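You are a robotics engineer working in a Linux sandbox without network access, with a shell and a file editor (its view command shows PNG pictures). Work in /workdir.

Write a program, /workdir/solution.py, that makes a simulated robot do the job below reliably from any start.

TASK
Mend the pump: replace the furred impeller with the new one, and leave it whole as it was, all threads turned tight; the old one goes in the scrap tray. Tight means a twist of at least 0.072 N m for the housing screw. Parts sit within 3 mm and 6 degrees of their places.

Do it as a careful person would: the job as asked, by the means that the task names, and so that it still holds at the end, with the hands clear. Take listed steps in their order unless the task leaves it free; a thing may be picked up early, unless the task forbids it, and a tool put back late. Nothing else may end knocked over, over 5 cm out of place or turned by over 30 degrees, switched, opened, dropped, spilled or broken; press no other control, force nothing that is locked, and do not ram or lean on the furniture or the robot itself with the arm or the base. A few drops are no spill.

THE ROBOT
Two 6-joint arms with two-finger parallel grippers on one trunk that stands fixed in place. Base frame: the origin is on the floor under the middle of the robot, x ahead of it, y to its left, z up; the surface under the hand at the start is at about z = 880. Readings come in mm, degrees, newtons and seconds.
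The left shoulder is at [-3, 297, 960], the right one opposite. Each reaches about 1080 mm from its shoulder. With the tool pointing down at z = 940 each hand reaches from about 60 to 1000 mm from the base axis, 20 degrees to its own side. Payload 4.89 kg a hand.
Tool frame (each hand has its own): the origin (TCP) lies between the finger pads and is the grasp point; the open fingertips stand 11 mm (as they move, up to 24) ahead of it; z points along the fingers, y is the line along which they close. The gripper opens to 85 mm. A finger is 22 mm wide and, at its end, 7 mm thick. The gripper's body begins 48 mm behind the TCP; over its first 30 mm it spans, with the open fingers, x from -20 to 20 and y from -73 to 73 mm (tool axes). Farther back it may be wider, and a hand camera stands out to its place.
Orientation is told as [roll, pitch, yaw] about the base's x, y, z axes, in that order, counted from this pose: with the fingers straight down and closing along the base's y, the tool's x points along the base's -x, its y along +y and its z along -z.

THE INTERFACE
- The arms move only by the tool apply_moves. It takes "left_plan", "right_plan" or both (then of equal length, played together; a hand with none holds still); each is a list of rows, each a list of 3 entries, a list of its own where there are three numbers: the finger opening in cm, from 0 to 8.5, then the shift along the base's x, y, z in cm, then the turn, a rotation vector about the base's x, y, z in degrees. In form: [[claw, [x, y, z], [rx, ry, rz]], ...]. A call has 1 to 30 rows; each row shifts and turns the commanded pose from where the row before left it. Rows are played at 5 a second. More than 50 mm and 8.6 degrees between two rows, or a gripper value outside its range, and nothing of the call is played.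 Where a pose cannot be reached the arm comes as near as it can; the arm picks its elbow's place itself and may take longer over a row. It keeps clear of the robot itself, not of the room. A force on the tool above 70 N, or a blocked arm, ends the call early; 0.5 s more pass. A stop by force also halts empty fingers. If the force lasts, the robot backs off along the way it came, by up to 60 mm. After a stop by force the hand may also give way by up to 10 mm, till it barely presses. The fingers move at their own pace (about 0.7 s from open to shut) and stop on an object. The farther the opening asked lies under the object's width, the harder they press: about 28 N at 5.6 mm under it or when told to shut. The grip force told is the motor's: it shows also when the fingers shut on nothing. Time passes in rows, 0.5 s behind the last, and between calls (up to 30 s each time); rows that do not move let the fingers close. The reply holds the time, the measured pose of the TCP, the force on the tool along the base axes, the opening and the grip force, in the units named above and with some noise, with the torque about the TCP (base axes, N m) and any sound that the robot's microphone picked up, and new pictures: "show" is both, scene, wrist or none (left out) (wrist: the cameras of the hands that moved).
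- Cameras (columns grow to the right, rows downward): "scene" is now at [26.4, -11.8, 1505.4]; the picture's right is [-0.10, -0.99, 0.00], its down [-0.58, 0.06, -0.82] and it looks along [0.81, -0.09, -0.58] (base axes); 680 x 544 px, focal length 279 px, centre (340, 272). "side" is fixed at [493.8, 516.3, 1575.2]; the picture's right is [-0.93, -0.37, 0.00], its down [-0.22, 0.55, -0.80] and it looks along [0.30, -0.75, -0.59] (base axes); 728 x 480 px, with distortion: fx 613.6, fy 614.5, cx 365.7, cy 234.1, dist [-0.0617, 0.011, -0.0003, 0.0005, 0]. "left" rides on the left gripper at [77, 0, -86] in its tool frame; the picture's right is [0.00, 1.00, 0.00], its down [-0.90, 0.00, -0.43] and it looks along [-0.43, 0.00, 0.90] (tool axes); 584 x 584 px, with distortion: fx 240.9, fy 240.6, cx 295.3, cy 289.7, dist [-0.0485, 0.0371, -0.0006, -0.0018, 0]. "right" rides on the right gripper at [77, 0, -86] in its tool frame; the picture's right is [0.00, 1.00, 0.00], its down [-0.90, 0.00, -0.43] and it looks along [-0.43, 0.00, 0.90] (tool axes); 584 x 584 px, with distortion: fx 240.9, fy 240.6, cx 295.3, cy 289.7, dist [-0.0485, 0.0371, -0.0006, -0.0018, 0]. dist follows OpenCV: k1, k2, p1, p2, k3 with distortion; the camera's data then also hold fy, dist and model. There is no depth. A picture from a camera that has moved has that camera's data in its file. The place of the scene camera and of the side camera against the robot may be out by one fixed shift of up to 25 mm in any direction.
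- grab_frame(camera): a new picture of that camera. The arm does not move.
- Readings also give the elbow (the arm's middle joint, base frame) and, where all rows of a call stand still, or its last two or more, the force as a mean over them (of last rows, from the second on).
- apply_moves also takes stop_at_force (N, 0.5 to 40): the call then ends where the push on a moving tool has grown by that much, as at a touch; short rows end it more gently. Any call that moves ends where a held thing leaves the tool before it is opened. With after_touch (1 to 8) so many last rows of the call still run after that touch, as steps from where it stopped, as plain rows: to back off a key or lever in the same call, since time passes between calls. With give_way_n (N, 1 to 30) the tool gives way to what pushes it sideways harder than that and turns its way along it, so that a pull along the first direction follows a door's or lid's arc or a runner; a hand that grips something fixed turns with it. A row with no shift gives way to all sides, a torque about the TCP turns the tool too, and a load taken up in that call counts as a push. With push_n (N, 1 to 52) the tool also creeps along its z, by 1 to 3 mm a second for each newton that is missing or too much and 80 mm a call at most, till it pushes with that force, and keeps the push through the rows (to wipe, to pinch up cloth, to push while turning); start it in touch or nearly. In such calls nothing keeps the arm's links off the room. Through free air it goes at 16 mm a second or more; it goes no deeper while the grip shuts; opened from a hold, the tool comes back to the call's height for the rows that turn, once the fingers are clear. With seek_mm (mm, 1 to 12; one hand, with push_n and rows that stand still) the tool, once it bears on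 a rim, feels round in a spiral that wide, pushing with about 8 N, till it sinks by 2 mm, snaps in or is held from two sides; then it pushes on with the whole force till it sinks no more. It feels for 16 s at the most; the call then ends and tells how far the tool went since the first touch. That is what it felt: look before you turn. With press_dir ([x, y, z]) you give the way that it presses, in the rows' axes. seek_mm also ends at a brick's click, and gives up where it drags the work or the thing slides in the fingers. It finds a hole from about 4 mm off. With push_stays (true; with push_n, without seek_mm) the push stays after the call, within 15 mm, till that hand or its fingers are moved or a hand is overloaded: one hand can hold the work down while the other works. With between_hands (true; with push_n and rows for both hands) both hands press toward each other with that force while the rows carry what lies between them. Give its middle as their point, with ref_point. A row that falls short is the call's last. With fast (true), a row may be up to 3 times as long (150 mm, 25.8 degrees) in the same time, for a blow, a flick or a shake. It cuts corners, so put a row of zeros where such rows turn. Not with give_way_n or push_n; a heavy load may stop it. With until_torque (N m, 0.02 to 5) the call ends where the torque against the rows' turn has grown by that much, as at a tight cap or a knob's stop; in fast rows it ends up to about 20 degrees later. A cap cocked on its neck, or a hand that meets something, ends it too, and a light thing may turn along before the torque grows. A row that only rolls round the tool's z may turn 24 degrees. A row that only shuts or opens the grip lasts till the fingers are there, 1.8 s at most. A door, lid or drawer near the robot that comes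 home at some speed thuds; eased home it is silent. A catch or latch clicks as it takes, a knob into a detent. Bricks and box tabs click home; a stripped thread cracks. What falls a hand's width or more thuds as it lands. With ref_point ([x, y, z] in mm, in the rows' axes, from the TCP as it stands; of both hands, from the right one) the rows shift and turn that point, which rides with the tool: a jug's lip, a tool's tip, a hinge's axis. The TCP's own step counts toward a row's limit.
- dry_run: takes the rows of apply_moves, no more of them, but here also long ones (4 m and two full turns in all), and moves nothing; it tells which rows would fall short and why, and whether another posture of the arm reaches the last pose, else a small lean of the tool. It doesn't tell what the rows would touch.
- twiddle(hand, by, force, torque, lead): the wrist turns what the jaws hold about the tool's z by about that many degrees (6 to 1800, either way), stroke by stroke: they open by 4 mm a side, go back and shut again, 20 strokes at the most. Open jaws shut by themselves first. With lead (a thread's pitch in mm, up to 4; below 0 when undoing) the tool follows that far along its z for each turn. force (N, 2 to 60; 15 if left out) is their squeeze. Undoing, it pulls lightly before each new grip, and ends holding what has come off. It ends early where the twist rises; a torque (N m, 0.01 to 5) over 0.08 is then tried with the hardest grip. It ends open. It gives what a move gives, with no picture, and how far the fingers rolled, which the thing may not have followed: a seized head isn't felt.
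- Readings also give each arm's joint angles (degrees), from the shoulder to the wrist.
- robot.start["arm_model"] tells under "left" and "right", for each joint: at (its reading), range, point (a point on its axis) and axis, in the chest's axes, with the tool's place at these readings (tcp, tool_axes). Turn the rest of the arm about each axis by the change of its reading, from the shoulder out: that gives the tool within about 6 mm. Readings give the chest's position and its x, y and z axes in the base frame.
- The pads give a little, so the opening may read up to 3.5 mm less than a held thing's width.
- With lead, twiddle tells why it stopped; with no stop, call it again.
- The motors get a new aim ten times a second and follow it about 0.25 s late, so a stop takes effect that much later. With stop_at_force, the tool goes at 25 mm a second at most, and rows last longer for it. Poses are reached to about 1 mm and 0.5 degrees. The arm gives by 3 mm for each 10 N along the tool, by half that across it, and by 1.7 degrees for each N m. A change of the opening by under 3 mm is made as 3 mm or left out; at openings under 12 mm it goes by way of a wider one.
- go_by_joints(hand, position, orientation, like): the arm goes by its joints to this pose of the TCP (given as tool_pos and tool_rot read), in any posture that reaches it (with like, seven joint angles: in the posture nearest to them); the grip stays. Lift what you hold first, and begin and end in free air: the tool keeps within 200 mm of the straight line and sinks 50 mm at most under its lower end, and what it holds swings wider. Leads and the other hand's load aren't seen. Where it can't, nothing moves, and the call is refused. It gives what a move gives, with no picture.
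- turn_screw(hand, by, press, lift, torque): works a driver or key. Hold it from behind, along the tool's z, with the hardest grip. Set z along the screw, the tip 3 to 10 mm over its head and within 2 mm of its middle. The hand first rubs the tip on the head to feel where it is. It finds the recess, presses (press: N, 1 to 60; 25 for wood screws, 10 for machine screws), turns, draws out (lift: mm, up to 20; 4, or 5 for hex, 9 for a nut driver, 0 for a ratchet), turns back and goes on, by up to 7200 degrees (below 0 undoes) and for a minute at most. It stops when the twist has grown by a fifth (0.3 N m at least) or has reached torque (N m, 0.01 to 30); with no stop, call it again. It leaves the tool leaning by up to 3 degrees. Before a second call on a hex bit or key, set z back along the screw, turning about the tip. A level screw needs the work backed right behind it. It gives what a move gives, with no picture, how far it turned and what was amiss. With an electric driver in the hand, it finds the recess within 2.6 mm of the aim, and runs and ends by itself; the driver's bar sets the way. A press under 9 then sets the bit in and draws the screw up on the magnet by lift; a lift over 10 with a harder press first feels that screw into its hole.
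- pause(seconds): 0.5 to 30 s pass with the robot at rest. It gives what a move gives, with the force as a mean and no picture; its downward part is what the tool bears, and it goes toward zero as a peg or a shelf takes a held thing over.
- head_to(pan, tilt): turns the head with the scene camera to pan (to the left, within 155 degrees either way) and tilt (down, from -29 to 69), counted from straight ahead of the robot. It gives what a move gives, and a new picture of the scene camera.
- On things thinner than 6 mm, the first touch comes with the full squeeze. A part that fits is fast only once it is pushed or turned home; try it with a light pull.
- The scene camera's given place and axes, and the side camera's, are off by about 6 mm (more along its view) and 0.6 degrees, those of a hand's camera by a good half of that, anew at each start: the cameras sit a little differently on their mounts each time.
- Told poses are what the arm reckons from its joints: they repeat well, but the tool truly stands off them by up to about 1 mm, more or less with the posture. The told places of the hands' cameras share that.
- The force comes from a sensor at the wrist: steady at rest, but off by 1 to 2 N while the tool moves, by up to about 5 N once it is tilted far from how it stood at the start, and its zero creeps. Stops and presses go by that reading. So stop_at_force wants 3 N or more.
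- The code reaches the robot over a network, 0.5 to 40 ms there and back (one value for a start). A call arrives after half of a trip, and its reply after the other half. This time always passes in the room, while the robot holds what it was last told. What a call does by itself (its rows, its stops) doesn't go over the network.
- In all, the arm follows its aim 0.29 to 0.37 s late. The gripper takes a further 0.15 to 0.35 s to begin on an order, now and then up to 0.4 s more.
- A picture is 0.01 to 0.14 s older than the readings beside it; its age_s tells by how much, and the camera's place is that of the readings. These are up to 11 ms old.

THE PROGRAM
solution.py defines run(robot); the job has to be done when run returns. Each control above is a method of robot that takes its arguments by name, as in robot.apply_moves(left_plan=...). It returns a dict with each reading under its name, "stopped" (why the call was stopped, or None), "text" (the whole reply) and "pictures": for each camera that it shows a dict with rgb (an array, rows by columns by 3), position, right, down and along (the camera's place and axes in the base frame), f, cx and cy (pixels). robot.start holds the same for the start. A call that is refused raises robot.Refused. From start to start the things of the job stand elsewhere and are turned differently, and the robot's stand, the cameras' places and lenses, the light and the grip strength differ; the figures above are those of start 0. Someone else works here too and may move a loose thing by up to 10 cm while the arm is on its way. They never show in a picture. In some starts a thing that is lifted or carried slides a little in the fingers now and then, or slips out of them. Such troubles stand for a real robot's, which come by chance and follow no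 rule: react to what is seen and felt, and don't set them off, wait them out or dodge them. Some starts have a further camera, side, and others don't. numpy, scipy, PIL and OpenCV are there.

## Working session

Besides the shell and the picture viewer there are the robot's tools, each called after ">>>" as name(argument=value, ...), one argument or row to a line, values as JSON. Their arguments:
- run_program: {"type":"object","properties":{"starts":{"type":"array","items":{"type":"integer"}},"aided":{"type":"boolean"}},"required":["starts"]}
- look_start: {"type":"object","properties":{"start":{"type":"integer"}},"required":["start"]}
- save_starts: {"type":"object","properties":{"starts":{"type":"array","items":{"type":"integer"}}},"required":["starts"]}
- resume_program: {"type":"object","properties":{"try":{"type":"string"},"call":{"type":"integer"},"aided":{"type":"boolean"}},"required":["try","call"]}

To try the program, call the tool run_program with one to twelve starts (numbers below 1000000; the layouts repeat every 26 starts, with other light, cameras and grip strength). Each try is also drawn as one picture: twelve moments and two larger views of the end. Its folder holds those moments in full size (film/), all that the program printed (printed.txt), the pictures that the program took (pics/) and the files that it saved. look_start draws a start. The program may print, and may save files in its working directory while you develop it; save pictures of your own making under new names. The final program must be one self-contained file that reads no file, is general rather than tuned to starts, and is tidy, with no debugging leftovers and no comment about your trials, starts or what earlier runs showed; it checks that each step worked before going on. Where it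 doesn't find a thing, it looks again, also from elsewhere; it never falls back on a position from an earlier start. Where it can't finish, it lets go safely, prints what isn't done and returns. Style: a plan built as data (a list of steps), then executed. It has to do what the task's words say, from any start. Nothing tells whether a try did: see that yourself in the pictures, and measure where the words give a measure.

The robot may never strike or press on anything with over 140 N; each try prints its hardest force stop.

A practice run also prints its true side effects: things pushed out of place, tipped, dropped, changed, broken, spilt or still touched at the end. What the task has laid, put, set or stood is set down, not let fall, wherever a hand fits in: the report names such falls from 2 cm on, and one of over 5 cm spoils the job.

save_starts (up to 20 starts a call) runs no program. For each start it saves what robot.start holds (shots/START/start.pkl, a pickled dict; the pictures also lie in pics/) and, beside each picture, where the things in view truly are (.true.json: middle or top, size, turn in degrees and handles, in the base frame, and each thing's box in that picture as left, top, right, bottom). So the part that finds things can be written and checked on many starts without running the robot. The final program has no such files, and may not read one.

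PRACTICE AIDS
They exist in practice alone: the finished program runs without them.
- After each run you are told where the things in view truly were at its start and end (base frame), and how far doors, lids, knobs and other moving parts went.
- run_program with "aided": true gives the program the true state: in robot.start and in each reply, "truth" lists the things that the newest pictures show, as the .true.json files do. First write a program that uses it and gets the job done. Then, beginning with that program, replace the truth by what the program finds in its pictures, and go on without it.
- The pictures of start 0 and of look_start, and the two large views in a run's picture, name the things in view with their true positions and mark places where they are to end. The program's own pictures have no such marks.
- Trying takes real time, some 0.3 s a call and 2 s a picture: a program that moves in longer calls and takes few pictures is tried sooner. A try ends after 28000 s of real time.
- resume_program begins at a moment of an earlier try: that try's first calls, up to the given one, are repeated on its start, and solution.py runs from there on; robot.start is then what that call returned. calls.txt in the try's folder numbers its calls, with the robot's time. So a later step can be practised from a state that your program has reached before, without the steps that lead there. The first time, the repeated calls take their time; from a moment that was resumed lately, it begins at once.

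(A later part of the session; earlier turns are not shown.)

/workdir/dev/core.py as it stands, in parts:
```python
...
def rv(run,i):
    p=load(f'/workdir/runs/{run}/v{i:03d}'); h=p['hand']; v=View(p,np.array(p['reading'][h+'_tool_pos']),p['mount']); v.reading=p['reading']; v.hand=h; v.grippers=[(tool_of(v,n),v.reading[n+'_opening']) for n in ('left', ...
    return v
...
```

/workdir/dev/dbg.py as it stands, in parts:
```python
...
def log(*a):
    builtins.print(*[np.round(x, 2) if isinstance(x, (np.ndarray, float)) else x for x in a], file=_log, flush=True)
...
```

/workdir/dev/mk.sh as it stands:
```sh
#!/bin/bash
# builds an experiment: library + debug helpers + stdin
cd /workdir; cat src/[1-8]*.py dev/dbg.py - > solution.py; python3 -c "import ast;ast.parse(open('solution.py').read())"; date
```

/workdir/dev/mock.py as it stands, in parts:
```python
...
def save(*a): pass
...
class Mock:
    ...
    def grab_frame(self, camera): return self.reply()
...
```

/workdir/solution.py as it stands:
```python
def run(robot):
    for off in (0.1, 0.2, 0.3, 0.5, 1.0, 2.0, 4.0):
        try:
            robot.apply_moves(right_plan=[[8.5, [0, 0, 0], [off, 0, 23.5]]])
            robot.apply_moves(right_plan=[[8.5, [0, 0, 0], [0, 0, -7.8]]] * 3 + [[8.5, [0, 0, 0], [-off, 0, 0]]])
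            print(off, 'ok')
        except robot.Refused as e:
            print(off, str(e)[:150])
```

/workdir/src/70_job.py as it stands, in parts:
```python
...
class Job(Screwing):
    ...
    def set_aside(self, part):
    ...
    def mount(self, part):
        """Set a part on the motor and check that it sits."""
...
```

```bash
cd /workdir && cat > dev/e_cycle.txt <<'EOF'
_plan = Job.plan
def _screws(job):
    o = job.robot.grab_frame(camera='scene')
    s = [(t['centre'], t['tilt']) for t in o.get('truth') or [] if t['name'] == 'housing screw']
    ok = len(s) == 2 and all(c[2] == 962 and t < 3 for c, t in s)
    log('SCREWS', 'ok' if ok else s)
    if any(c[2] != 962 for c, t in s): job.stop = True
def plan(job):
    steps = _plan(job); job.stop = False
    extra = [('check', lambda: _screws(job))]
    for k in range(7):
        extra += [(f'off {k}', lambda: job.stop or job.set_aside(job.housing)), (f'on {k}', lambda: job.stop or job.mount(job.housing)), (f'check {k}', lambda: job.stop or _screws(job))]
    return steps[:12] + extra + steps[12:]
Job.plan = plan
EOF
dev/mk.sh < dev/e_cycle.txt
```

```text
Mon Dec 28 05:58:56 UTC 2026
```

>>> run_program(
  starts=[100,101,102,103,104,105,106,107,108,109,110,111],
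  aided=true,
)

```text
start 100: the program ran to its end; ended at 1392 s after 698 calls; force stops 0; side effects: drainpump motor tipped; drainpump motor was pushed out of place; drainpump driver is still touched; picture: runs/035_start100/film.png
truly, at the start (base frame, mm): new impeller middle [725.0, -50.0, 903.0], turned -90.0 degrees; strainer middle [745.0, 80.0, 981.0], turned -90.0 degrees; pump housing middle [736.0, 80.0, 998.0], turned -90.0 degrees; housing screw middle [745.0, 128.0, 957.0], turned -90.0 degrees; housing screw middle [745.0, 32.0, 957.0], turned -90.0 degrees; drainpump scrap top [755.0, 270.0, 894.0], turned -90.0 degrees; scrap tray middle [755.0, 270.0, 904.0], turned -90.0 degrees; pump motor middle [745.0, 80.0, 934.0], turned -90.0 degrees
truly, at the end (base frame, mm): new impeller middle [742.0, 207.0, 968.0], turned -68.0 degrees; strainer middle [743.0, 235.0, 963.0], turned -79.0 degrees; pump housing middle [734.0, 248.0, 970.0], turned -99.0 degrees; housing screw middle [742.0, 212.0, 920.0], turned -152.0 degrees; housing screw middle [740.0, 219.0, 1010.0], turned -117.0 degrees; furred impeller middle [752.0, 279.0, 907.0], turned -61.0 degrees; drainpump scrap top [752.0, 280.0, 894.0], turned -90.0 degrees; cross screwdriver middle [638.0, 362.0, 1116.0], turned -31.0 degrees; scrap tray middle [752.0, 280.0, 904.0], turned -90.0 degrees; pump motor middle [742.0, 173.0, 959.0], turned -90.0 degrees; washed stamp middle [900.0, -260.0, 915.0], turned -90.0 degrees; drain pump job board middle [752.0, 90.0, 893.0], turned -90.0 degrees
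truly, parts that move: ticket printer power switch turns from 0 (shut) to 24 (open) degrees: -0 at the start, -0 to -0 on the way, -0 at the end; ticket printer print key slides from 0 (shut) to 3 (open) mm: -0 at the start, -0 to -0 on the way, -0 at the end; ticket printer lid turns from 0 (shut) to 95 (open) degrees: -0 at the start, -0 to -0 on the way, -0 at the end; tickets drawer slides from 0 (shut) to 390 (open) mm: 0 at the start, 0 to 0 on the way, 0 at the end
[ WARN:0@982.099] global loadsave.cpp:1063 imwrite_ Unsupported depth image for selected encoder is fallbacked to CV_8U.
Trying to off 0: the housing does not come free.
Trying to undo the second screw: the screwdriver has slipped out of the left hand.
Trying to undo the second screw: the screwdriver has slipped out of the left hand.
Trying to off 0: the housing does not come free.
Trying to undo the first screw: the screwdriver has moved in the fingers.
Trying to undo the first screw: the screwdriver has moved in the fingers.
Trying to undo the first screw: the screwdriver has moved in the fingers.
Trying to undo the first screw: the screwdriver has moved in the fingers.
Trying to undo the first screw: the screwdriver has moved in the fingers.
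Not done: undo the first screw; undo the second screw; take off the housing; take off the strainer; put the furred impeller in the scrap tray; fit the new impeller; fit the strainer; fit the housing; check; off 0; on 0; check 0; off 1; on 1; check 1; off 2; on 2; check 2; off 3; on 3; check 3; off 4; on 4; check 4; off 5; on 5; check 5; off 6; on 6; check 6; tighten the first screw; tighten the second screw; put the screwdriver back; clear the hands.

start 101: the program ran to its end; ended at 1136 s after 573 calls; force stops 0; side effects: none; picture: runs/035_start101/film.png
truly, at the start (base frame, mm): new impeller middle [755.0, -219.0, 903.0], turned -124.0 degrees; strainer middle [795.0, -70.0, 981.0], turned -90.0 degrees; pump housing middle [786.0, -70.0, 998.0], turned -90.0 degrees; housing screw middle [795.0, -22.0, 957.0], turned -90.0 degrees; housing screw middle [795.0, -118.0, 957.0], turned -90.0 degrees; drainpump scrap top [805.0, 120.0, 894.0], turned -90.0 degrees
truly, at the end (base frame, mm): new impeller middle [795.0, -79.0, 976.0], turned -92.0 degrees; strainer middle [794.0, -78.0, 987.0], turned -90.0 degrees; pump housing middle [786.0, -76.0, 1004.0], turned -91.0 degrees; housing screw middle [795.0, -32.0, 958.0], turned 46.0 degrees; housing screw middle [776.0, -118.0, 975.0], turned 117.0 degrees; furred impeller middle [806.0, 119.0, 907.0], turned -57.0 degrees; drainpump scrap top [805.0, 119.0, 894.0], turned -90.0 degrees; cross screwdriver middle [857.0, -245.0, 905.0], turned -89.0 degrees; pump motor middle [795.0, -83.0, 941.0], turned -91.0 degrees; scrap tray middle [805.0, 119.0, 904.0], turned -90.0 degrees; washed stamp middle [950.0, -410.0, 915.0], turned -90.0 degrees
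truly, parts that move: ticket printer power switch turns from 0 (shut) to 24 (open) degrees: -0 at the start, -0 to -0 on the way, -0 at the end; ticket printer print key slides from 0 (shut) to 3 (open) mm: -0 at the start, -0 to -0 on the way, -0 at the end; ticket printer lid turns from 0 (shut) to 95 (open) degrees: -0 at the start, -0 to -0 on the way, -0 at the end; tickets drawer slides from 0 (shut) to 390 (open) mm: 0 at the start, 0 to 0 on the way, 0 at the end; bag sealer timer dial turns from -80 (shut) to 80 (open) degrees: -80 at the start, -80 to -80 on the way, -80 at the end; bag sealer arm turns from 0 (shut) to 18 (open) degrees: -0 at the start, -0 to -0 on the way, -0 at the end
[ WARN:0@1060.898] global loadsave.cpp:1063 imwrite_ Unsupported depth image for selected encoder is fallbacked to CV_8U.
Trying to tighten the second screw: the screwdriver's tip has not met the screw.
Trying to tighten the second screw: the screwdriver's tip has not met the screw.
Trying to tighten the second screw: the screwdriver's tip has not met the screw.
Trying to tighten the second screw: the screwdriver's tip has not met the screw.
Done: the pump has its new impeller and both screws are tight.

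start 102: the program ran to its end; ended at 2018 s after 1010 calls; force stops 0; side effects: drainpump driver is still touched; picture: runs/035_start102/film.png
truly, at the start (base frame, mm): new impeller middle [772.0, -243.0, 903.0], turned 126.0 degrees; strainer middle [845.0, -120.0, 981.0], turned -90.0 degrees; pump housing middle [836.0, -120.0, 998.0], turned -90.0 degrees; housing screw middle [845.0, -72.0, 957.0], turned -90.0 degrees; housing screw middle [845.0, -168.0, 957.0], turned -90.0 degrees; drainpump scrap top [855.0, 70.0, 894.0], turned -90.0 degrees; pump motor middle [845.0, -120.0, 934.0], turned -90.0 degrees; cross screwdriver middle [905.0, -295.0, 905.0], turned -90.0 degrees; drain pump job board middle [855.0, -120.0, 893.0], turned -90.0 degrees
truly, at the end (base frame, mm): new impeller middle [845.0, -120.0, 969.0], turned 151.0 degrees; strainer middle [845.0, -120.0, 981.0], turned -89.0 degrees; pump housing middle [836.0, -121.0, 998.0], turned -89.0 degrees; housing screw middle [845.0, -72.0, 962.0], turned -13.0 degrees; housing screw middle [846.0, -168.0, 962.0], turned -177.0 degrees; furred impeller middle [856.0, 70.0, 907.0], turned -59.0 degrees; drainpump scrap top [855.0, 70.0, 894.0], turned -90.0 degrees; cross screwdriver middle [619.0, -373.0, 1114.0], turned -171.0 degrees; pump motor middle [845.0, -120.0, 934.0], turned -89.0 degrees; drain pump job board middle [855.0, -120.0, 893.0], turned -90.0 degrees
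truly, parts that move: ticket printer power switch turns from 0 (shut) to 24 (open) degrees: -0 at the start, -0 to -0 on the way, -0 at the end; ticket printer print key slides from 0 (shut) to 3 (open) mm: -0 at the start, -0 to -0 on the way, -0 at the end; ticket printer lid turns from 0 (shut) to 95 (open) degrees: -0 at the start, -0 to -0 on the way, -0 at the end; tickets drawer slides from 0 (shut) to 390 (open) mm: 0 at the start, 0 to 0 on the way, 0 at the end; bag sealer timer dial turns from -80 (shut) to 80 (open) degrees: -80 at the start, -80 to -80 on the way, -80 at the end; bag sealer arm turns from 0 (shut) to 18 (open) degrees: -0 at the start, -0 to -0 on the way, -0 at the end
[ WARN:0@1005.411] global loadsave.cpp:1063 imwrite_ Unsupported depth image for selected encoder is fallbacked to CV_8U.
Trying to off 0: the housing does not come free.
Trying to off 0: the housing does not come free.
Trying to off 0: the housing does not come free.
Trying to off 0: the housing does not come free.
Trying to undo the first screw: the screwdriver has moved in the fingers.
Trying to undo the first screw: the screwdriver has moved in the fingers.
Trying to undo the first screw: the screwdriver has moved in the fingers.
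Trying to undo the first screw: the screwdriver has moved in the fingers.
Trying to undo the first screw: the screwdriver has moved in the fingers.
Not done: undo the first screw; undo the second screw; take off the housing; take off the strainer; put the furred impeller in the scrap tray; fit the new impeller; fit the strainer; fit the housing; check; off 0; on 0; check 0; off 1; on 1; check 1; off 2; on 2; check 2; off 3; on 3; check 3; off 4; on 4; check 4; off 5; on 5; check 5; off 6; on 6; check 6; tighten the first screw; tighten the second screw; put the screwdriver back; clear the hands.

start 103: the program ran to its end; ended at 1681 s after 822 calls; force stops 0; side effects: drainpump driver is still touched; picture: runs/035_start103/film.png
truly, at the start (base frame, mm): new impeller middle [690.0, -24.0, 903.0], turned -101.0 degrees; strainer middle [745.0, 80.0, 981.0], turned -90.0 degrees; pump housing middle [736.0, 80.0, 998.0], turned -90.0 degrees; housing screw middle [745.0, 128.0, 957.0], turned -90.0 degrees; housing screw middle [745.0, 32.0, 957.0], turned -90.0 degrees; drainpump scrap top [755.0, 270.0, 894.0], turned -90.0 degrees; cross screwdriver middle [805.0, -95.0, 905.0], turned -90.0 degrees; pump motor middle [745.0, 80.0, 934.0], turned -90.0 degrees; scrap tray middle [755.0, 270.0, 904.0], turned -90.0 degrees; drain pump job board middle [755.0, 80.0, 893.0], turned -90.0 degrees
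truly, at the end (base frame, mm): new impeller middle [745.0, 80.0, 969.0], turned -30.0 degrees; strainer middle [744.0, 80.0, 981.0], turned -90.0 degrees; pump housing middle [736.0, 81.0, 998.0], turned -91.0 degrees; housing screw middle [745.0, 128.0, 962.0], turned -111.0 degrees; housing screw middle [745.0, 33.0, 962.0], turned 53.0 degrees; furred impeller middle [755.0, 270.0, 907.0], turned -60.0 degrees; drainpump scrap top [755.0, 270.0, 894.0], turned -90.0 degrees; cross screwdriver middle [609.0, 367.0, 1112.0], turned -18.0 degrees; scrap tray middle [755.0, 270.0, 904.0], turned -90.0 degrees; pump motor middle [745.0, 80.0, 934.0], turned -90.0 degrees; washed stamp middle [900.0, -260.0, 915.0], turned -90.0 degrees; drain pump job board middle [755.0, 80.0, 893.0], turned -90.0 degrees
truly, parts that move: ticket printer power switch turns from 0 (shut) to 24 (open) degrees: -0 at the start, -0 to -0 on the way, -0 at the end; ticket printer print key slides from 0 (shut) to 3 (open) mm: -0 at the start, -0 to -0 on the way, -0 at the end; ticket printer lid turns from 0 (shut) to 95 (open) degrees: -0 at the start, -0 to -0 on the way, -0 at the end; tickets drawer slides from 0 (shut) to 390 (open) mm: 0 at the start, 0 to 0 on the way, 0 at the end
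[ WARN:0@996.282] global loadsave.cpp:1063 imwrite_ Unsupported depth image for selected encoder is fallbacked to CV_8U.
Trying to off 0: the housing does not come free.
Trying to off 0: the housing does not come free.
Trying to off 0: the housing does not come free.
Trying to undo the second screw: the screwdriver has moved in the fingers.
Trying to undo the second screw: the screwdriver has moved in the fingers.
Trying to undo the second screw: the screwdriver has moved in the fingers.
Trying to undo the second screw: the screwdriver has moved in the fingers.
Trying to undo the second screw: the screwdriver has moved in the fingers.
Not done: undo the second screw; take off the housing; take off the strainer; put the furred impeller in the scrap tray; fit the new impeller; fit the strainer; fit the housing; check; off 0; on 0; check 0; off 1; on 1; check 1; off 2; on 2; check 2; off 3; on 3; check 3; off 4; on 4; check 4; off 5; on 5; check 5; off 6; on 6; check 6; tighten the first screw; tighten the second screw; put the screwdriver back; clear the hands.

start 104: the program ran to its end; ended at 1502 s after 746 calls; force stops 0; side effects: drainpump driver is still touched; picture: runs/035_start104/film.png
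truly, at the start (base frame, mm): new impeller middle [709.0, -297.0, 901.0], turned 110.0 degrees; pump housing middle [786.0, -120.0, 998.0], turned -90.0 degrees; housing screw middle [795.0, -72.0, 957.0], turned -90.0 degrees; housing screw middle [795.0, -168.0, 957.0], turned -90.0 degrees; drainpump scrap top [825.0, 3.0, 894.0], turned -179.0 degrees; pump motor middle [795.0, -120.0, 934.0], turned -90.0 degrees
truly, at the end (base frame, mm): new impeller middle [795.0, -121.0, 969.0], turned 150.0 degrees; pump housing middle [786.0, -121.0, 998.0], turned -89.0 degrees; housing screw middle [795.0, -73.0, 962.0], turned -169.0 degrees; housing screw middle [796.0, -168.0, 962.0], turned 132.0 degrees; furred impeller middle [825.0, 2.0, 907.0], turned -88.0 degrees; drainpump scrap top [825.0, 3.0, 894.0], turned -179.0 degrees; cross screwdriver middle [595.0, -368.0, 1116.0], turned 32.0 degrees; pump motor middle [795.0, -121.0, 934.0], turned -89.0 degrees; drain pump job board middle [805.0, -120.0, 893.0], turned -90.0 degrees; washed stamp middle [950.0, -460.0, 915.0], turned -90.0 degrees
truly, parts that move: ticket printer power switch turns from 0 (shut) to 24 (open) degrees: -0 at the start, -0 to -0 on the way, -0 at the end; ticket printer print key slides from 0 (shut) to 3 (open) mm: -0 at the start, -0 to -0 on the way, -0 at the end; ticket printer lid turns from 0 (shut) to 95 (open) degrees: -0 at the start, -0 to -0 on the way, -0 at the end; tickets drawer slides from 0 (shut) to 390 (open) mm: 0 at the start, 0 to 0 on the way, 0 at the end; bag sealer timer dial turns from -80 (shut) to 80 (open) degrees: -80 at the start, -80 to -80 on the way, -80 at the end; bag sealer arm turns from 0 (shut) to 18 (open) degrees: -0 at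 the start, -0 to -0 on the way, -0 at the end
Trying to undo the second screw: the screwdriver does not sit straight in the hand.
[ WARN:0@1298.901] global loadsave.cpp:1063 imwrite_ Unsupported depth image for selected encoder is fallbacked to CV_8U.
Trying to off 0: the housing does not come free.
Trying to undo the second screw: the screwdriver has moved in the fingers.
Trying to off 1: the housing does not come free.
Trying to undo the first screw: the screwdriver has moved in the fingers.
Trying to undo the first screw: the screwdriver has moved in the fingers.
Trying to undo the first screw: the screwdriver has moved in the fingers.
Trying to undo the first screw: the screwdriver has moved in the fingers.
Trying to undo the first screw: the screwdriver has moved in the fingers.
Not done: undo the first screw; undo the second screw; take off the housing; take off the strainer; put the furred impeller in the scrap tray; fit the new impeller; fit the strainer; fit the housing; check; off 0; on 0; check 0; off 1; on 1; check 1; off 2; on 2; check 2; off 3; on 3; check 3; off 4; on 4; check 4; off 5; on 5; check 5; off 6; on 6; check 6; tighten the first screw; tighten the second screw; put the screwdriver back; clear the hands.

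start 105: the program ran to its end; ended at 842 s after 407 calls; force stops 0; side effects: none; picture: runs/035_start105/film.png
truly, at the start (base frame, mm): new impeller middle [710.0, -114.0, 901.0], turned -84.0 degrees; strainer middle [795.0, 30.0, 981.0], turned -90.0 degrees; pump housing middle [786.0, 30.0, 998.0], turned -90.0 degrees; housing screw middle [795.0, 78.0, 957.0], turned -90.0 degrees; housing screw middle [795.0, -18.0, 957.0], turned -90.0 degrees; furred impeller middle [795.0, 30.0, 969.0], turned -90.0 degrees; drainpump scrap top [805.0, 220.0, 894.0], turned -90.0 degrees
truly, at the end (base frame, mm): new impeller middle [794.0, 30.0, 969.0], turned -89.0 degrees; strainer middle [794.0, 31.0, 981.0], turned -90.0 degrees; pump housing middle [786.0, 31.0, 998.0], turned -90.0 degrees; housing screw middle [794.0, 78.0, 962.0], turned 42.0 degrees; housing screw middle [795.0, -18.0, 962.0], turned -3.0 degrees; furred impeller middle [804.0, 220.0, 907.0], turned -61.0 degrees; drainpump scrap top [805.0, 220.0, 894.0], turned -90.0 degrees; scrap tray middle [805.0, 220.0, 904.0], turned -90.0 degrees; cross screwdriver middle [851.0, -145.0, 900.0], turned -92.0 degrees; washed stamp middle [950.0, -310.0, 915.0], turned -90.0 degrees
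truly, parts that move: ticket printer power switch turns from 0 (shut) to 24 (open) degrees: -0 at the start, -0 to -0 on the way, -0 at the end; ticket printer print key slides from 0 (shut) to 3 (open) mm: -0 at the start, -0 to -0 on the way, -0 at the end; tickets drawer slides from 0 (shut) to 390 (open) mm: 0 at the start, 0 to 0 on the way, 0 at the end
[ WARN:0@1033.183] global loadsave.cpp:1063 imwrite_ Unsupported depth image for selected encoder is fallbacked to CV_8U.
Trying to off 0: the housing does not come free.
Trying to undo the first screw: the screwdriver has slipped out of the left hand.
Trying to undo the first screw: the left hand has not got hold.
Trying to undo the first screw: the left hand has not got hold.
Trying to undo the first screw: the left hand has not got hold.
Trying to undo the first screw: the left hand has not got hold.
Not done: undo the first screw; undo the second screw; take off the housing; take off the strainer; put the furred impeller in the scrap tray; fit the new impeller; fit the strainer; fit the housing; check; off 0; on 0; check 0; off 1; on 1; check 1; off 2; on 2; check 2; off 3; on 3; check 3; off 4; on 4; check 4; off 5; on 5; check 5; off 6; on 6; check 6; tighten the first screw; tighten the second screw; put the screwdriver back; clear the hands.

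start 106: the program ran to its end; ended at 2366 s after 1187 calls; force stops 0; side effects: none; picture: runs/035_start106/film.png
truly, at the start (base frame, mm): new impeller middle [708.0, -246.0, 900.0], turned -117.0 degrees; pump housing middle [786.0, -70.0, 998.0], turned -90.0 degrees; housing screw middle [795.0, -22.0, 957.0], turned -90.0 degrees; drainpump scrap top [817.0, 69.0, 894.0], turned -17.0 degrees; scrap tray middle [817.0, 69.0, 904.0], turned -17.0 degrees; cross screwdriver middle [855.0, -245.0, 905.0], turned -90.0 degrees; pump motor middle [795.0, -70.0, 934.0], turned -90.0 degrees
truly, at the end (base frame, mm): new impeller middle [795.0, -70.0, 969.0], turned -89.0 degrees; pump housing middle [786.0, -70.0, 998.0], turned -90.0 degrees; housing screw middle [795.0, -22.0, 962.0], turned 32.0 degrees; housing screw middle [796.0, -118.0, 962.0], turned -39.0 degrees; furred impeller middle [816.0, 69.0, 907.0], turned -107.0 degrees; drainpump scrap top [817.0, 69.0, 894.0], turned -17.0 degrees; cross screwdriver middle [856.0, -245.0, 905.0], turned -92.0 degrees; pump motor middle [795.0, -70.0, 934.0], turned -90.0 degrees; washed stamp middle [950.0, -410.0, 915.0], turned -90.0 degrees
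truly, parts that move: ticket printer power switch turns from 0 (shut) to 24 (open) degrees: -0 at the start, -0 to -0 on the way, -0 at the end; ticket printer print key slides from 0 (shut) to 3 (open) mm: -0 at the start, -0 to -0 on the way, -0 at the end; ticket printer lid turns from 0 (shut) to 95 (open) degrees: -0 at the start, -0 to -0 on the way, -0 at the end; tickets drawer slides from 0 (shut) to 390 (open) mm: 0 at the start, 0 to 0 on the way, 0 at the end; bag sealer timer dial turns from -80 (shut) to 80 (open) degrees: -80 at the start, -80 to -80 on the way, -80 at the end; bag sealer arm turns from 0 (shut) to 18 (open) degrees: -0 at the start, -0 to -0 on the way, -0 at the end
[ WARN:0@1028.840] global loadsave.cpp:1063 imwrite_ Unsupported depth image for selected encoder is fallbacked to CV_8U.
Trying to off 0: the housing does not come free.
Trying to off 0: the housing does not come free.
Trying to off 0: the housing does not come free.
Trying to off 0: the housing does not come free.
Trying to fit the strainer: the right hand fell short of its goal.
Trying to off 0: the housing does not come free.
Not done: off 0; on 0; check 0; off 1; on 1; check 1; off 2; on 2; check 2; off 3; on 3; check 3; off 4; on 4; check 4; off 5; on 5; check 5; off 6; on 6; check 6; tighten the first screw; tighten the second screw; put the screwdriver back; clear the hands.

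start 107: the program ran to its end; ended at 1369 s after 680 calls; force stops 0; side effects: none; picture: runs/035_start107/film.png
truly, at the start (base frame, mm): new impeller middle [679.0, -21.0, 903.0], turned 174.0 degrees; strainer middle [745.0, 80.0, 981.0], turned -90.0 degrees; pump housing middle [736.0, 80.0, 998.0], turned -90.0 degrees; housing screw middle [745.0, 128.0, 957.0], turned -90.0 degrees; housing screw middle [745.0, 32.0, 957.0], turned -90.0 degrees; drainpump scrap top [755.0, 270.0, 894.0], turned -90.0 degrees; scrap tray middle [755.0, 270.0, 904.0], turned -90.0 degrees
truly, at the end (base frame, mm): new impeller middle [745.0, 80.0, 969.0], turned -148.0 degrees; strainer middle [745.0, 80.0, 981.0], turned -90.0 degrees; pump housing middle [735.0, 79.0, 998.0], turned -90.0 degrees; housing screw middle [745.0, 128.0, 962.0], turned -179.0 degrees; housing screw middle [745.0, 32.0, 962.0], turned -14.0 degrees; furred impeller middle [755.0, 269.0, 907.0], turned -60.0 degrees; drainpump scrap top [754.0, 270.0, 894.0], turned -90.0 degrees; scrap tray middle [754.0, 270.0, 904.0], turned -90.0 degrees; pump motor middle [745.0, 80.0, 934.0], turned -90.0 degrees; washed stamp middle [900.0, -260.0, 915.0], turned -90.0 degrees; drain pump job board middle [755.0, 80.0, 893.0], turned -90.0 degrees; cross screwdriver middle [808.0, -95.0, 898.0], turned -92.0 degrees
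truly, parts that move: ticket printer power switch turns from 0 (shut) to 24 (open) degrees: -0 at the start, -0 to -0 on the way, -0 at the end; ticket printer print key slides from 0 (shut) to 3 (open) mm: -0 at the start, -0 to -0 on the way, -0 at the end; ticket printer lid turns from 0 (shut) to 95 (open) degrees: -0 at the start, -0 to -0 on the way, -0 at the end; tickets drawer slides from 0 (shut) to 390 (open) mm: 0 at the start, 0 to 0 on the way, 0 at the end
[ WARN:0@986.975] global loadsave.cpp:1063 imwrite_ Unsupported depth image for selected encoder is fallbacked to CV_8U.
Trying to off 0: the housing does not come free.
Trying to fit the new impeller: the new impeller does not sit right.
Trying to off 0: the housing does not come free.
Trying to undo the second screw: the screwdriver has slipped out of the left hand.
Trying to undo the second screw: the left hand has not got hold.
Trying to undo the second screw: the left hand has not got hold.
Trying to undo the second screw: the left hand has not got hold.
Trying to undo the second screw: the left hand has not got hold.
Not done: undo the second screw; take off the housing; take off the strainer; put the furred impeller in the scrap tray; fit the new impeller; fit the strainer; fit the housing; check; off 0; on 0; check 0; off 1; on 1; check 1; off 2; on 2; check 2; off 3; on 3; check 3; off 4; on 4; check 4; off 5; on 5; check 5; off 6; on 6; check 6; tighten the first screw; tighten the second screw; put the screwdriver back; clear the hands.

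start 108: the program ran to its end; ended at 827 s after 385 calls; force stops 0; side effects: drainpump driver is still touched; picture: runs/035_start108/film.png
truly, at the start (base frame, mm): new impeller middle [776.0, -239.0, 903.0], turned 108.0 degrees; strainer middle [845.0, -120.0, 981.0], turned -90.0 degrees; pump housing middle [836.0, -120.0, 998.0], turned -90.0 degrees; housing screw middle [845.0, -72.0, 957.0], turned -90.0 degrees; housing screw middle [845.0, -168.0, 957.0], turned -90.0 degrees; drainpump scrap top [855.0, 70.0, 894.0], turned -90.0 degrees
truly, at the end (base frame, mm): new impeller middle [845.0, -120.0, 969.0], turned 91.0 degrees; strainer middle [844.0, -121.0, 981.0], turned -86.0 degrees; pump housing middle [836.0, -120.0, 998.0], turned -89.0 degrees; housing screw middle [845.0, -72.0, 962.0], turned 26.0 degrees; housing screw middle [845.0, -168.0, 962.0], turned -139.0 degrees; furred impeller middle [857.0, 70.0, 907.0], turned -59.0 degrees; drainpump scrap top [855.0, 70.0, 894.0], turned -90.0 degrees; cross screwdriver middle [621.0, -368.0, 1116.0], turned 132.0 degrees; pump motor middle [845.0, -120.0, 934.0], turned -89.0 degrees; drain pump job board middle [855.0, -120.0, 893.0], turned -90.0 degrees
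truly, parts that move: ticket printer power switch turns from 0 (shut) to 24 (open) degrees: -0 at the start, -0 to -0 on the way, -0 at the end; ticket printer print key slides from 0 (shut) to 3 (open) mm: -0 at the start, -0 to -0 on the way, -0 at the end; ticket printer lid turns from 0 (shut) to 95 (open) degrees: -0 at the start, -0 to -0 on the way, -0 at the end; tickets drawer slides from 0 (shut) to 390 (open) mm: 0 at the start, 0 to 0 on the way, 0 at the end; bag sealer timer dial turns from -80 (shut) to 80 (open) degrees: -80 at the start, -80 to -80 on the way, -80 at the end; bag sealer arm turns from 0 (shut) to 18 (open) degrees: -0 at the start, -0 to -0 on the way, -0 at the end
[ WARN:0@1076.720] global loadsave.cpp:1063 imwrite_ Unsupported depth image for selected encoder is fallbacked to CV_8U.
Trying to put the furred impeller in the scrap tray: the furred impeller has slipped out of the right hand.
Trying to off 0: the housing does not come free.
Trying to undo the first screw: the screwdriver has moved in the fingers.
Trying to undo the first screw: the screwdriver has moved in the fingers.
Trying to undo the first screw: the screwdriver has moved in the fingers.
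Trying to undo the first screw: the screwdriver has moved in the fingers.
Trying to undo the first screw: the screwdriver has moved in the fingers.
Not done: undo the first screw; undo the second screw; take off the housing; take off the strainer; put the furred impeller in the scrap tray; fit the new impeller; fit the strainer; fit the housing; check; off 0; on 0; check 0; off 1; on 1; check 1; off 2; on 2; check 2; off 3; on 3; check 3; off 4; on 4; check 4; off 5; on 5; check 5; off 6; on 6; check 6; tighten the first screw; tighten the second screw; put the screwdriver back; clear the hands.

start 109: the program ran to its end; ended at 599 s after 245 calls; force stops 0; side effects: none; picture: runs/035_start109/film.png
truly, at the start (base frame, mm): new impeller middle [714.0, -140.0, 902.0], turned 20.0 degrees; strainer middle [795.0, 30.0, 981.0], turned -90.0 degrees; pump housing middle [786.0, 30.0, 998.0], turned -90.0 degrees; housing screw middle [795.0, 78.0, 957.0], turned -90.0 degrees; housing screw middle [795.0, -18.0, 957.0], turned -90.0 degrees; furred impeller middle [795.0, 30.0, 969.0], turned -90.0 degrees; drainpump scrap top [805.0, 220.0, 894.0], turned -90.0 degrees; scrap tray middle [805.0, 220.0, 904.0], turned -90.0 degrees; pump motor middle [795.0, 30.0, 934.0], turned -90.0 degrees; cross screwdriver middle [855.0, -145.0, 905.0], turned -90.0 degrees; drain pump job board middle [805.0, 30.0, 893.0], turned -90.0 degrees
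truly, at the end (base frame, mm): new impeller middle [727.0, -134.0, 903.0], turned 27.0 degrees; strainer middle [666.0, 189.0, 905.0], turned -90.0 degrees; pump housing middle [650.0, 88.0, 922.0], turned -90.0 degrees; housing screw middle [658.0, 137.0, 888.0], turned 44.0 degrees; housing screw middle [658.0, 40.0, 888.0], turned 38.0 degrees; furred impeller middle [805.0, 220.0, 907.0], turned -61.0 degrees; drainpump scrap top [805.0, 220.0, 894.0], turned -90.0 degrees; scrap tray middle [805.0, 220.0, 904.0], turned -90.0 degrees; cross screwdriver middle [853.0, -145.0, 905.0], turned -91.0 degrees; washed stamp middle [950.0, -310.0, 915.0], turned -90.0 degrees
truly, parts that move: ticket printer power switch turns from 0 (shut) to 24 (open) degrees: -0 at the start, -0 to -0 on the way, -0 at the end; ticket printer lid turns from 0 (shut) to 95 (open) degrees: -0 at the start, -0 to -0 on the way, -0 at the end; ticket printer print key slides from 0 (shut) to 3 (open) mm: -0 at the start, -0 to -0 on the way, -0 at the end; tickets drawer slides from 0 (shut) to 390 (open) mm: 0 at the start, 0 to 0 on the way, 0 at the end
[ WARN:0@1042.668] global loadsave.cpp:1063 imwrite_ Unsupported depth image for selected encoder is fallbacked to CV_8U.
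Trying to fit the new impeller: the new impeller has slipped out of the left hand.
Trying to fit the new impeller: the new impeller is no longer where it was seen.
Trying to fit the new impeller: the new impeller is no longer where it was seen.
Trying to fit the new impeller: the new impeller is no longer where it was seen.
Trying to fit the new impeller: the new impeller is no longer where it was seen.
Not done: fit the new impeller; fit the strainer; fit the housing; check; off 0; on 0; check 0; off 1; on 1; check 1; off 2; on 2; check 2; off 3; on 3; check 3; off 4; on 4; check 4; off 5; on 5; check 5; off 6; on 6; check 6; tighten the first screw; tighten the second screw; put the screwdriver back; clear the hands.

start 110: the program ran to its end; ended at 807 s after 369 calls; force stops 0; side effects: none; picture: runs/035_start110/film.png
truly, at the start (base frame, mm): new impeller middle [714.0, -198.0, 902.0], turned -148.0 degrees; strainer middle [795.0, -70.0, 981.0], turned -90.0 degrees; pump housing middle [786.0, -70.0, 998.0], turned -90.0 degrees; housing screw middle [795.0, -22.0, 957.0], turned -90.0 degrees; housing screw middle [795.0, -118.0, 957.0], turned -90.0 degrees; furred impeller middle [795.0, -70.0, 969.0], turned -90.0 degrees; drainpump scrap top [805.0, 120.0, 894.0], turned -90.0 degrees; pump motor middle [795.0, -70.0, 934.0], turned -90.0 degrees; scrap tray middle [805.0, 120.0, 904.0], turned -90.0 degrees
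truly, at the end (base frame, mm): new impeller middle [796.0, -70.0, 969.0], turned -148.0 degrees; strainer middle [796.0, -71.0, 981.0], turned -89.0 degrees; pump housing middle [786.0, -70.0, 998.0], turned -90.0 degrees; housing screw middle [795.0, -22.0, 962.0], turned -103.0 degrees; housing screw middle [796.0, -118.0, 962.0], turned 63.0 degrees; furred impeller middle [806.0, 119.0, 907.0], turned -60.0 degrees; drainpump scrap top [805.0, 120.0, 894.0], turned -90.0 degrees; cross screwdriver middle [818.0, -102.0, 1066.0], turned -161.0 degrees; scrap tray middle [805.0, 120.0, 904.0], turned -90.0 degrees; pump motor middle [795.0, -70.0, 934.0], turned -89.0 degrees; washed stamp middle [950.0, -410.0, 915.0], turned -90.0 degrees
truly, parts that move: ticket printer power switch turns from 0 (shut) to 24 (open) degrees: -0 at the start, -0 to -0 on the way, -0 at the end; ticket printer print key slides from 0 (shut) to 3 (open) mm: -0 at the start, -0 to -0 on the way, -0 at the end; tickets drawer slides from 0 (shut) to 390 (open) mm: 0 at the start, 0 to 0 on the way, 0 at the end; bag sealer timer dial turns from -80 (shut) to 80 (open) degrees: -80 at the start, -80 to -80 on the way, -80 at the end; bag sealer arm turns from 0 (shut) to 18 (open) degrees: -0 at the start, -0 to -0 on the way, -0 at the end
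[ WARN:0@998.465] global loadsave.cpp:1063 imwrite_ Unsupported depth image for selected encoder is fallbacked to CV_8U.
Trying to off 0: the housing does not come free.
Trying to undo the second screw: the screwdriver has slipped out of the right hand.
Trying to undo the second screw: the screwdriver is no longer where it was seen.
Trying to undo the second screw: the screwdriver is no longer where it was seen.
Trying to undo the second screw: the screwdriver is no longer where it was seen.
Trying to undo the second screw: the screwdriver is no longer where it was seen.
Not done: undo the second screw; take off the housing; take off the strainer; put the furred impeller in the scrap tray; fit the new impeller; fit the strainer; fit the housing; check; off 0; on 0; check 0; off 1; on 1; check 1; off 2; on 2; check 2; off 3; on 3; check 3; off 4; on 4; check 4; off 5; on 5; check 5; off 6; on 6; check 6; tighten the first screw; tighten the second screw; put the screwdriver back; clear the hands.

start 111: the program ran to its end; ended at 743 s after 364 calls; force stops 0; side effects: none; picture: runs/035_start111/film.png
truly, at the start (base frame, mm): new impeller middle [737.0, -79.0, 903.0], turned 178.0 degrees; strainer middle [745.0, 80.0, 981.0], turned -90.0 degrees; pump housing middle [736.0, 80.0, 998.0], turned -90.0 degrees; housing screw middle [745.0, 128.0, 957.0], turned -90.0 degrees; housing screw middle [745.0, 32.0, 957.0], turned -90.0 degrees; drainpump scrap top [755.0, 270.0, 894.0], turned -90.0 degrees; scrap tray middle [755.0, 270.0, 904.0], turned -90.0 degrees; pump motor middle [745.0, 80.0, 934.0], turned -90.0 degrees
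truly, at the end (base frame, mm): new impeller middle [744.0, 81.0, 969.0], turned -151.0 degrees; strainer middle [744.0, 82.0, 981.0], turned -90.0 degrees; pump housing middle [736.0, 82.0, 998.0], turned -91.0 degrees; housing screw middle [745.0, 129.0, 962.0], turned 49.0 degrees; housing screw middle [745.0, 33.0, 962.0], turned 58.0 degrees; furred impeller middle [755.0, 270.0, 907.0], turned -62.0 degrees; drainpump scrap top [755.0, 270.0, 894.0], turned -90.0 degrees; cross screwdriver middle [617.0, 124.0, 901.0], turned -55.0 degrees; pump motor middle [745.0, 81.0, 934.0], turned -90.0 degrees; scrap tray middle [755.0, 270.0, 904.0], turned -90.0 degrees; drain pump job board middle [755.0, 80.0, 893.0], turned -90.0 degrees; washed stamp middle [900.0, -260.0, 915.0], turned -90.0 degrees; ticket printer power switch middle [1055.0, -200.0, 944.0], turned to -0.0 degrees (shut 0.0, open 24.0); drain pump leaflet middle [1013.0, 196.0, 1013.0], turned -90.0 degrees; ticket printer print key middle [1095.0, -198.0, 992.0], slid to -0.0 (shut 0.0, open 3.0); ticket printer middle [1150.0, -160.0, 935.0], turned -90.0 degrees
truly, parts that move: ticket printer power switch turns from 0 (shut) to 24 (open) degrees: -0 at the start, -0 to -0 on the way, -0 at the end; ticket printer print key slides from 0 (shut) to 3 (open) mm: -0 at the start, -0 to -0 on the way, -0 at the end; ticket printer lid turns from 0 (shut) to 95 (open) degrees: -0 at the start, -0 to -0 on the way, -0 at the end; tickets drawer slides from 0 (shut) to 390 (open) mm: 0 at the start, 0 to 0 on the way, 0 at the end
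[ WARN:0@999.182] global loadsave.cpp:1063 imwrite_ Unsupported depth image for selected encoder is fallbacked to CV_8U.
Trying to off 0: the housing does not come free.
Trying to undo the first screw: the screwdriver has moved in the fingers.
Trying to undo the first screw: the screwdriver has moved in the fingers.
Trying to undo the first screw: the screwdriver has moved in the fingers.
Trying to undo the first screw: the screwdriver has moved in the fingers.
Trying to undo the first screw: the screwdriver has moved in the fingers.
Not done: undo the first screw; undo the second screw; take off the housing; take off the strainer; put the furred impeller in the scrap tray; fit the new impeller; fit the strainer; fit the housing; check; off 0; on 0; check 0; off 1; on 1; check 1; off 2; on 2; check 2; off 3; on 3; check 3; off 4; on 4; check 4; off 5; on 5; check 5; off 6; on 6; check 6; tighten the first screw; tighten the second screw; put the screwdriver back; clear the hands.
```

```bash
cd /workdir; for s in 100 101 102 103 104 105 106 107 108 110 111; do echo "== $s"; grep -E "^ +pins|^ +in \[|^SCREWS" runs/035_start$s/log.txt | tr -s ' ' | tr '\n' ' ' | sed 's/SCREWS ok/OK\n/g' | cut -c1-260; done
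```

```text
== 100
 pins 0 [0.77 1.36 9.7 ] -2.86 -0.4  in [-0.03 0.76 4.1 ] [ 0.1 0.1 -2.2] OK
  pins 0 [0.33 1.1 8.8 ] -2.62 -1.0  in [0.03 0.2 4.4 ] [ 0.3 0.4 -1.6] OK
 
== 101
 pins 0 [-0.28 0.95 8.7 ] -1.96 -2.3  in [ 0.32 -0.15 3.9 ] [ 0.2 2.7 -1.2] SCREWS [([795.0, -22.0, 962.0], 0), ([777.0, -109.0, 964.0], 78)] 
== 102
 pins 0 [-1.02 0.58 8.6 ] -1.88 0.0  in [-0.42 0.38 3.6 ] [-0.8 0.5 -0.7] OK
  pins 0 [-0.59 1.09 9.4 ] -1.43 0.1  in [-0.29 0.39 4. ] [-0.2 0.6 -0.6] OK
  pins 0 [0. 0.41 8.35] -1.7 -0.5  in [0.5 0.21 3.85] [-1.1 0.8 0.2] OK
  pins 0 [-0.59 1.07 9.1 ] -2.05 -0.7  in [-0.69 -0.03 4.2 ] [-1.1 0.4 -0.6] OK
 
== 103
 pins 0 [-0.06 1.15 9.1 ] -2.87 -0.8  in [-0.26 -0.45 4.2 ] [1.2 1.3 0. ] OK
  pins 0 [0.42 1.55 9.2 ] -2.51 -0.4  in [-0.28 0.35 3.4 ] [ 0.3 0.4 -0.4] OK
  pins 0 [0.12 0.71 9.5 ] -3.8 -0.1  in [-0.18 0.01 4.8 ] [-0.7 -1.2 0.1] OK
 
== 104
 pins 0 [-0.27 1.2 9. ] -2.7 -0.8  in [0.43 0.9 4.6 ] [-1.6 0.4 -1.6] OK
  pins 0 [-0.8 0.49 8.4 ] -2.83 -2.0  in [-0.7 -0.21 3.6 ] [ 0.4 -0.1 -1.5] OK
  pins 0 [-0.62 1.38 8.7 ] -3.04 -0.7  in [-0.42 0.68 3.7 ] [ 0.3 -0.5 -1.5] OK
 
== 105
 pins 0 [-0.08 1.24 9.3 ] -3.47 -1.1  in [-0.38 0.74 3.6 ] [-0.8 0.3 -0.8] OK
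 
== 106
 pins 0 [-0.94 1.08 9.5 ] -2.61 -1.7  in [-0.24 0.48 4. ] [-0.8 -0.7 -1.1] OK
  pins 0 [-0.69 1.03 8.9 ] -3.67 -1.8  in [-0.39 0.43 4. ] [ 1.8 -1.2 -0.1] OK
  pins 0 [-0.31 1.3 9.2 ] -3.39 0.0  in [-0.21 0.3 4.5 ] [ 1.7 0.1 -0.4] OK
  pins 0 [-0.39 0.86 9.1 ] -2.41 -1.7  in [-0.69 -0.14 4.6 ] [-0.2 0.4 -0.4] OK
  pins 0 [-0.7 1.13 8.9 ] -3.01 0.2  in [-0.5 0.73 3.8 ] [ 1.1 0.5 -1.5] OK
 
== 107
 pins 0 [0.91 1.63 9.2 ] -3.26 -0.9  in [-0.49 0.83 4.1 ] [-0.4 0.4 -1.1] OK
  pins 1 [0.31 1.8 8.8 ] -2.24 -3.5  in [-0.39 0.2 3.4 ] [ 0.3 0.9 -1.9] OK
 
== 108
 pins 0 [-0.19 0.52 9.1 ] -2.96 -0.4  in [-0.39 0.02 4.2 ] [-0.5 0.5 -0.5] OK
 
== 110
 pins 0 [-0.87 0.93 9. ] -2.48 -0.7  in [0.03 0.23 3.2 ] [ 0.2 0.7 -0.3] OK
 
== 111
 pins 0 [0.9 1.24 8.8 ] -2.34 -0.6  in [-0.5 -0.06 3.9 ] [ 0.5 0.8 -1.2] OK
 
```

```bash
cd /workdir && awk '/STEP take off the housing/,/STEP take off the strainer/' runs/035_start101/log.txt | grep -E "T housing screw|pic|left" | tr -s ' ' | cut -c1-80 | tr '\n' ';'; echo; awk '/STEP fit the housing/,/STEP check/' runs/035_start101/log.txt | grep -vE "fit housing" | tr -s ' ' | cut -c1-170
```

```text
 pic 36 right;grip t 358.5 left [775.2, 68.0, 1036.7] [0.7, -45.1, -91.0] F [1.3, 0.8, 0.4] T ; pic 37 right; pic 38 right; pic 39 right; T housing screw [796.0, -22.0, 962.0] 79.0 0 [954.0, 970.0]; T housing screw [796.0, -118.0, 962.0] 73.0 0 [954.0, 970.0]; pic 40 right; T housing screw [659.0, -21.0, 946.0] 80.0 0 [938.0, 954.0]; T housing screw [660.0, -117.0, 946.0] 74.0 0 [938.0, 954.0]; left [ 0.23 -0.29 0.4 ]; pic 41 right;
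STEP fit the housing t 555.5
 pic 64 right
grip for housing 0 0 8.0
 pic 65 right
 T pump housing [651.0, -70.0, 922.0] -90.0 0 [880.0, 964.0]
 T housing screw [660.0, -22.0, 888.0] 79.0 0 [880.0, 896.0]
 T housing screw [660.0, -118.0, 888.0] 73.0 0 [880.0, 896.0]
grip t 569.2 right [659.4, -70.0, 962.6] [-0.1, -0.3, 30.4] F [0.0, 1.9, -1.0] T [-0.33, 0.08, -0.01] op 31.6 21.0 J 79.3 -11.2 
 pic 66 right
 in hand housing jump 1.24 [-0.33 -0. 0.58] [0.43 0. 0.57] -0.15 pad -0.03 0.7
 T pump housing [786.0, -71.0, 1063.0] -90.0 0 [1021.0, 1105.0]
 T housing screw [796.0, -23.0, 1022.0] 79.0 0 [1014.0, 1030.0]
 T housing screw [797.0, -120.0, 1022.0] 72.0 0 [1014.0, 1030.0]
 reckoned [ 795.08 -70.98 1019.43]
 pins 0 [-0.28 0.95 8.7 ] -1.96 -2.3
 in [ 0.32 -0.15 3.9 ] [ 0.2 2.7 -1.2]
 STOP right 598.1 stopped in row 6 (right hand): the force on the tool changed by as much as was asked; the commanded pose now lies on the row's line, as far along as t
put t 598.1 right [794.4, -71.1, 1038.5] [0.0, -0.6, 29.8] F [0.3, 1.6, 3.1] T [-0.31, 0.05, 0.01] op 31.6 20.6 J 39.6 -14.0 stopped in row 6 (right hand): the force on t
 left [-0.4 -0.54 -0.1 ]
 pic 67 right
 pic 68 right
SEAT housing [-0.42 -0.97 0.28] 0.5 0.26 0.87
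 T pump housing [786.0, -71.0, 998.0] -89.0 0 [956.0, 1040.0]
 T housing screw [795.0, -22.0, 962.0] 77.0 0 [954.0, 970.0]
 T housing screw [777.0, -109.0, 964.0] 87.0 78 [957.0, 972.0]
STEP check t 607.5
```

```bash
cd /workdir && for s in 100 102 103 104 108 111; do echo "== $s"; grep -E "in hand screwdriver|TROUBLE the screwdriver has moved|^taken|^closing" runs/035_start$s/log.txt | awk '/in hand/{printf "%s ", $NF; next} /^closing/{printf "\n c%s: ", $2; next} /TROUBLE/{printf "X "}' | awk '{ if (NF>14) {printf "%s %s %s %s %s ... %s %s %s %s\n",$1,$2,$3,$4,$5,$(NF-3),$(NF-2),$(NF-1),$NF} else print }' | grep -vE '^ *c[-0-9.]+: *$' | head -7; done; grep -B8 -m1 "TROUBLE the screwdriver has moved" runs/035_start111/log.txt | tr -s ' ' | cut -c1-150
```

```text
== 100

c-90.05: 0.63 0.6 0.6 0.63 ... 0.66 0.73 0.66 0.63
 c-89.39: 0.61 0.68 0.52 0.52 0.66 0.62 
 c127.11: 0.6 0.65 
 c127.26: 0.65 0.61 0.63 0.71 0.58 
c-89.86: 0.55 0.52 0.63 0.1 ... X 0.08 X 0.08
== 102

c-150.28: 0.63 0.66 0.66 0.69 ... 0.66 0.63 0.58 0.48
 c-90.25: 0.56 0.64 0.62 0.6 0.65 0.69 0.58 0.51 0.5 0.44 
 c-90.58: 0.65 0.61 0.71 0.69 0.6 0.5 0.62 0.51 0.56 0.59 0.48 0.53 
 c-90.39: 0.57 0.6 0.65 0.52 0.55 0.48 0.53 0.52 0.52 
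 c-90.3: 0.6 0.55 0.05 X 0.08 X 0.06 X 0.08 X 0.02 X 0.02 
== 103

c-89.96: 0.73 0.65 0.66 0.67 ... 0.61 0.72 0.69 0.57
 c-90.19: 0.58 0.56 0.52 0.61 0.76 0.58 0.66 0.68 0.58 
 c-90.41: 0.64 0.62 0.69 0.75 0.59 0.66 0.67 0.7 0.62 
c-89.56: 0.63 0.56 0.64 0.62 ... X 0.02 X 0.0
== 104

c-149.54: 0.35 0.65 0.62 0.63 ... 0.67 0.7 0.73 0.71
 c-90.03: 0.71 0.66 0.6 0.65 0.58 0.6 0.6 0.65 0.66 
 c-90.38: 0.71 0.69 0.65 0.65 0.65 0.63 0.74 0.61 0.18 X 0.35 
 c-90.08: 0.61 0.52 0.55 0.55 0.63 
 c-90.0: 0.58 0.61 0.02 X 0.02 X 0.03 X 0.02 X 0.03 X 0.02 
== 108

c-149.9: 0.6 0.66 0.65 0.65 ... 0.64 0.61 0.57 0.53
 c-89.68: 0.68 0.67 0.1 X 0.1 X 0.11 X 0.11 X 0.11 X 0.1 
== 111

c-90.3: 0.55 0.58 0.55 0.58 ... 0.6 0.61 0.56 0.55
 c-89.84: 0.57 0.56 0.03 X 0.02 X 0.03 X 0.02 X 0.03 X 0.02 
 pump [-0.13 0.02 0. ] -0.77 0.82 tip [ -2.08 -0. 155.19]
 STOP left 683.0 stopped in row 7 (left hand): the force on the tool changed by as much as was asked; the commanded pose now lies on the row's line, a
contact [ -0.29 -48.95 13.38]
 stroke 687.2 [-0.21 -1.79 13.26] [-1. 0. 8.3] -0.55 31.9
 pic 76 left
 in hand screwdriver jump 0.69 [-0.55 0. -0.02] [0.68 0. 0. ] 0.0 pad -0.02 0.03
 T housing screw [744.0, 128.0, 962.0] 49.0 0 [954.0, 970.0]
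 T housing screw [746.0, 32.0, 962.0] 59.0 0 [954.0, 970.0]
TROUBLE the screwdriver has moved in the fingers t 695.1
```

```bash
cd /workdir && for s in 102 103 108 100; do echo "== $s"; grep -B12 -m1 "TROUBLE the screwdriver has moved" runs/035_start$s/log.txt | grep -E "stroke|contact|pic" | tr -s ' ' | cut -c1-100 | tr '\n' ';'; done; cd dev; cat > t28.py <<'EOF'
import sys
sys.path.insert(0,'/workdir/dev')
from core import *
ims=[]
for a in sys.argv[1:]:
    run,i=a.split(':'); v=rv(run,int(i)); ims.append(cv2.resize(v.rgb[100:520,80:500],None,fx=1,fy=1))
n=3 if len(ims)%3==0 else 2
Image.fromarray(np.vstack([np.hstack(ims[k:k+n]) for k in range(0,len(ims),n)])).save('/tmp/o.png')
EOF
python3 t28.py 035_start111:75 035_start111:76 035_start111:79
```

```text
== 102
 pic 209 right;contact [ 0.31 48. 15.07]; stroke 1955.2 [ 1.1 -0.09 14.35] [ 0.2 -0.6 5.9] -0.52 31.1; pic 210 right;== 103
 pic 173 left;contact [-0.92 48.1 12.71]; stroke 1615.3 [ 0.21 -1.38 12.61] [-1.1 -1.2 10.2] -1.29 36.1; pic 174 left;== 108
 pic 79 right;contact [-0.73 49.07 14.13]; stroke 764.9 [ 0.18 -0.3 12.54] [0.7 1. 7.2] -0.91 33.7; pic 80 right;== 100
contact [ -0.75 -49.18 13.38]; pic 139 left; stroke 1330.5 [ 0.78 -1.89 12.9 ] [-0.2 -0.3 7.9] -1.43 34.0; pic 140 left;
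```

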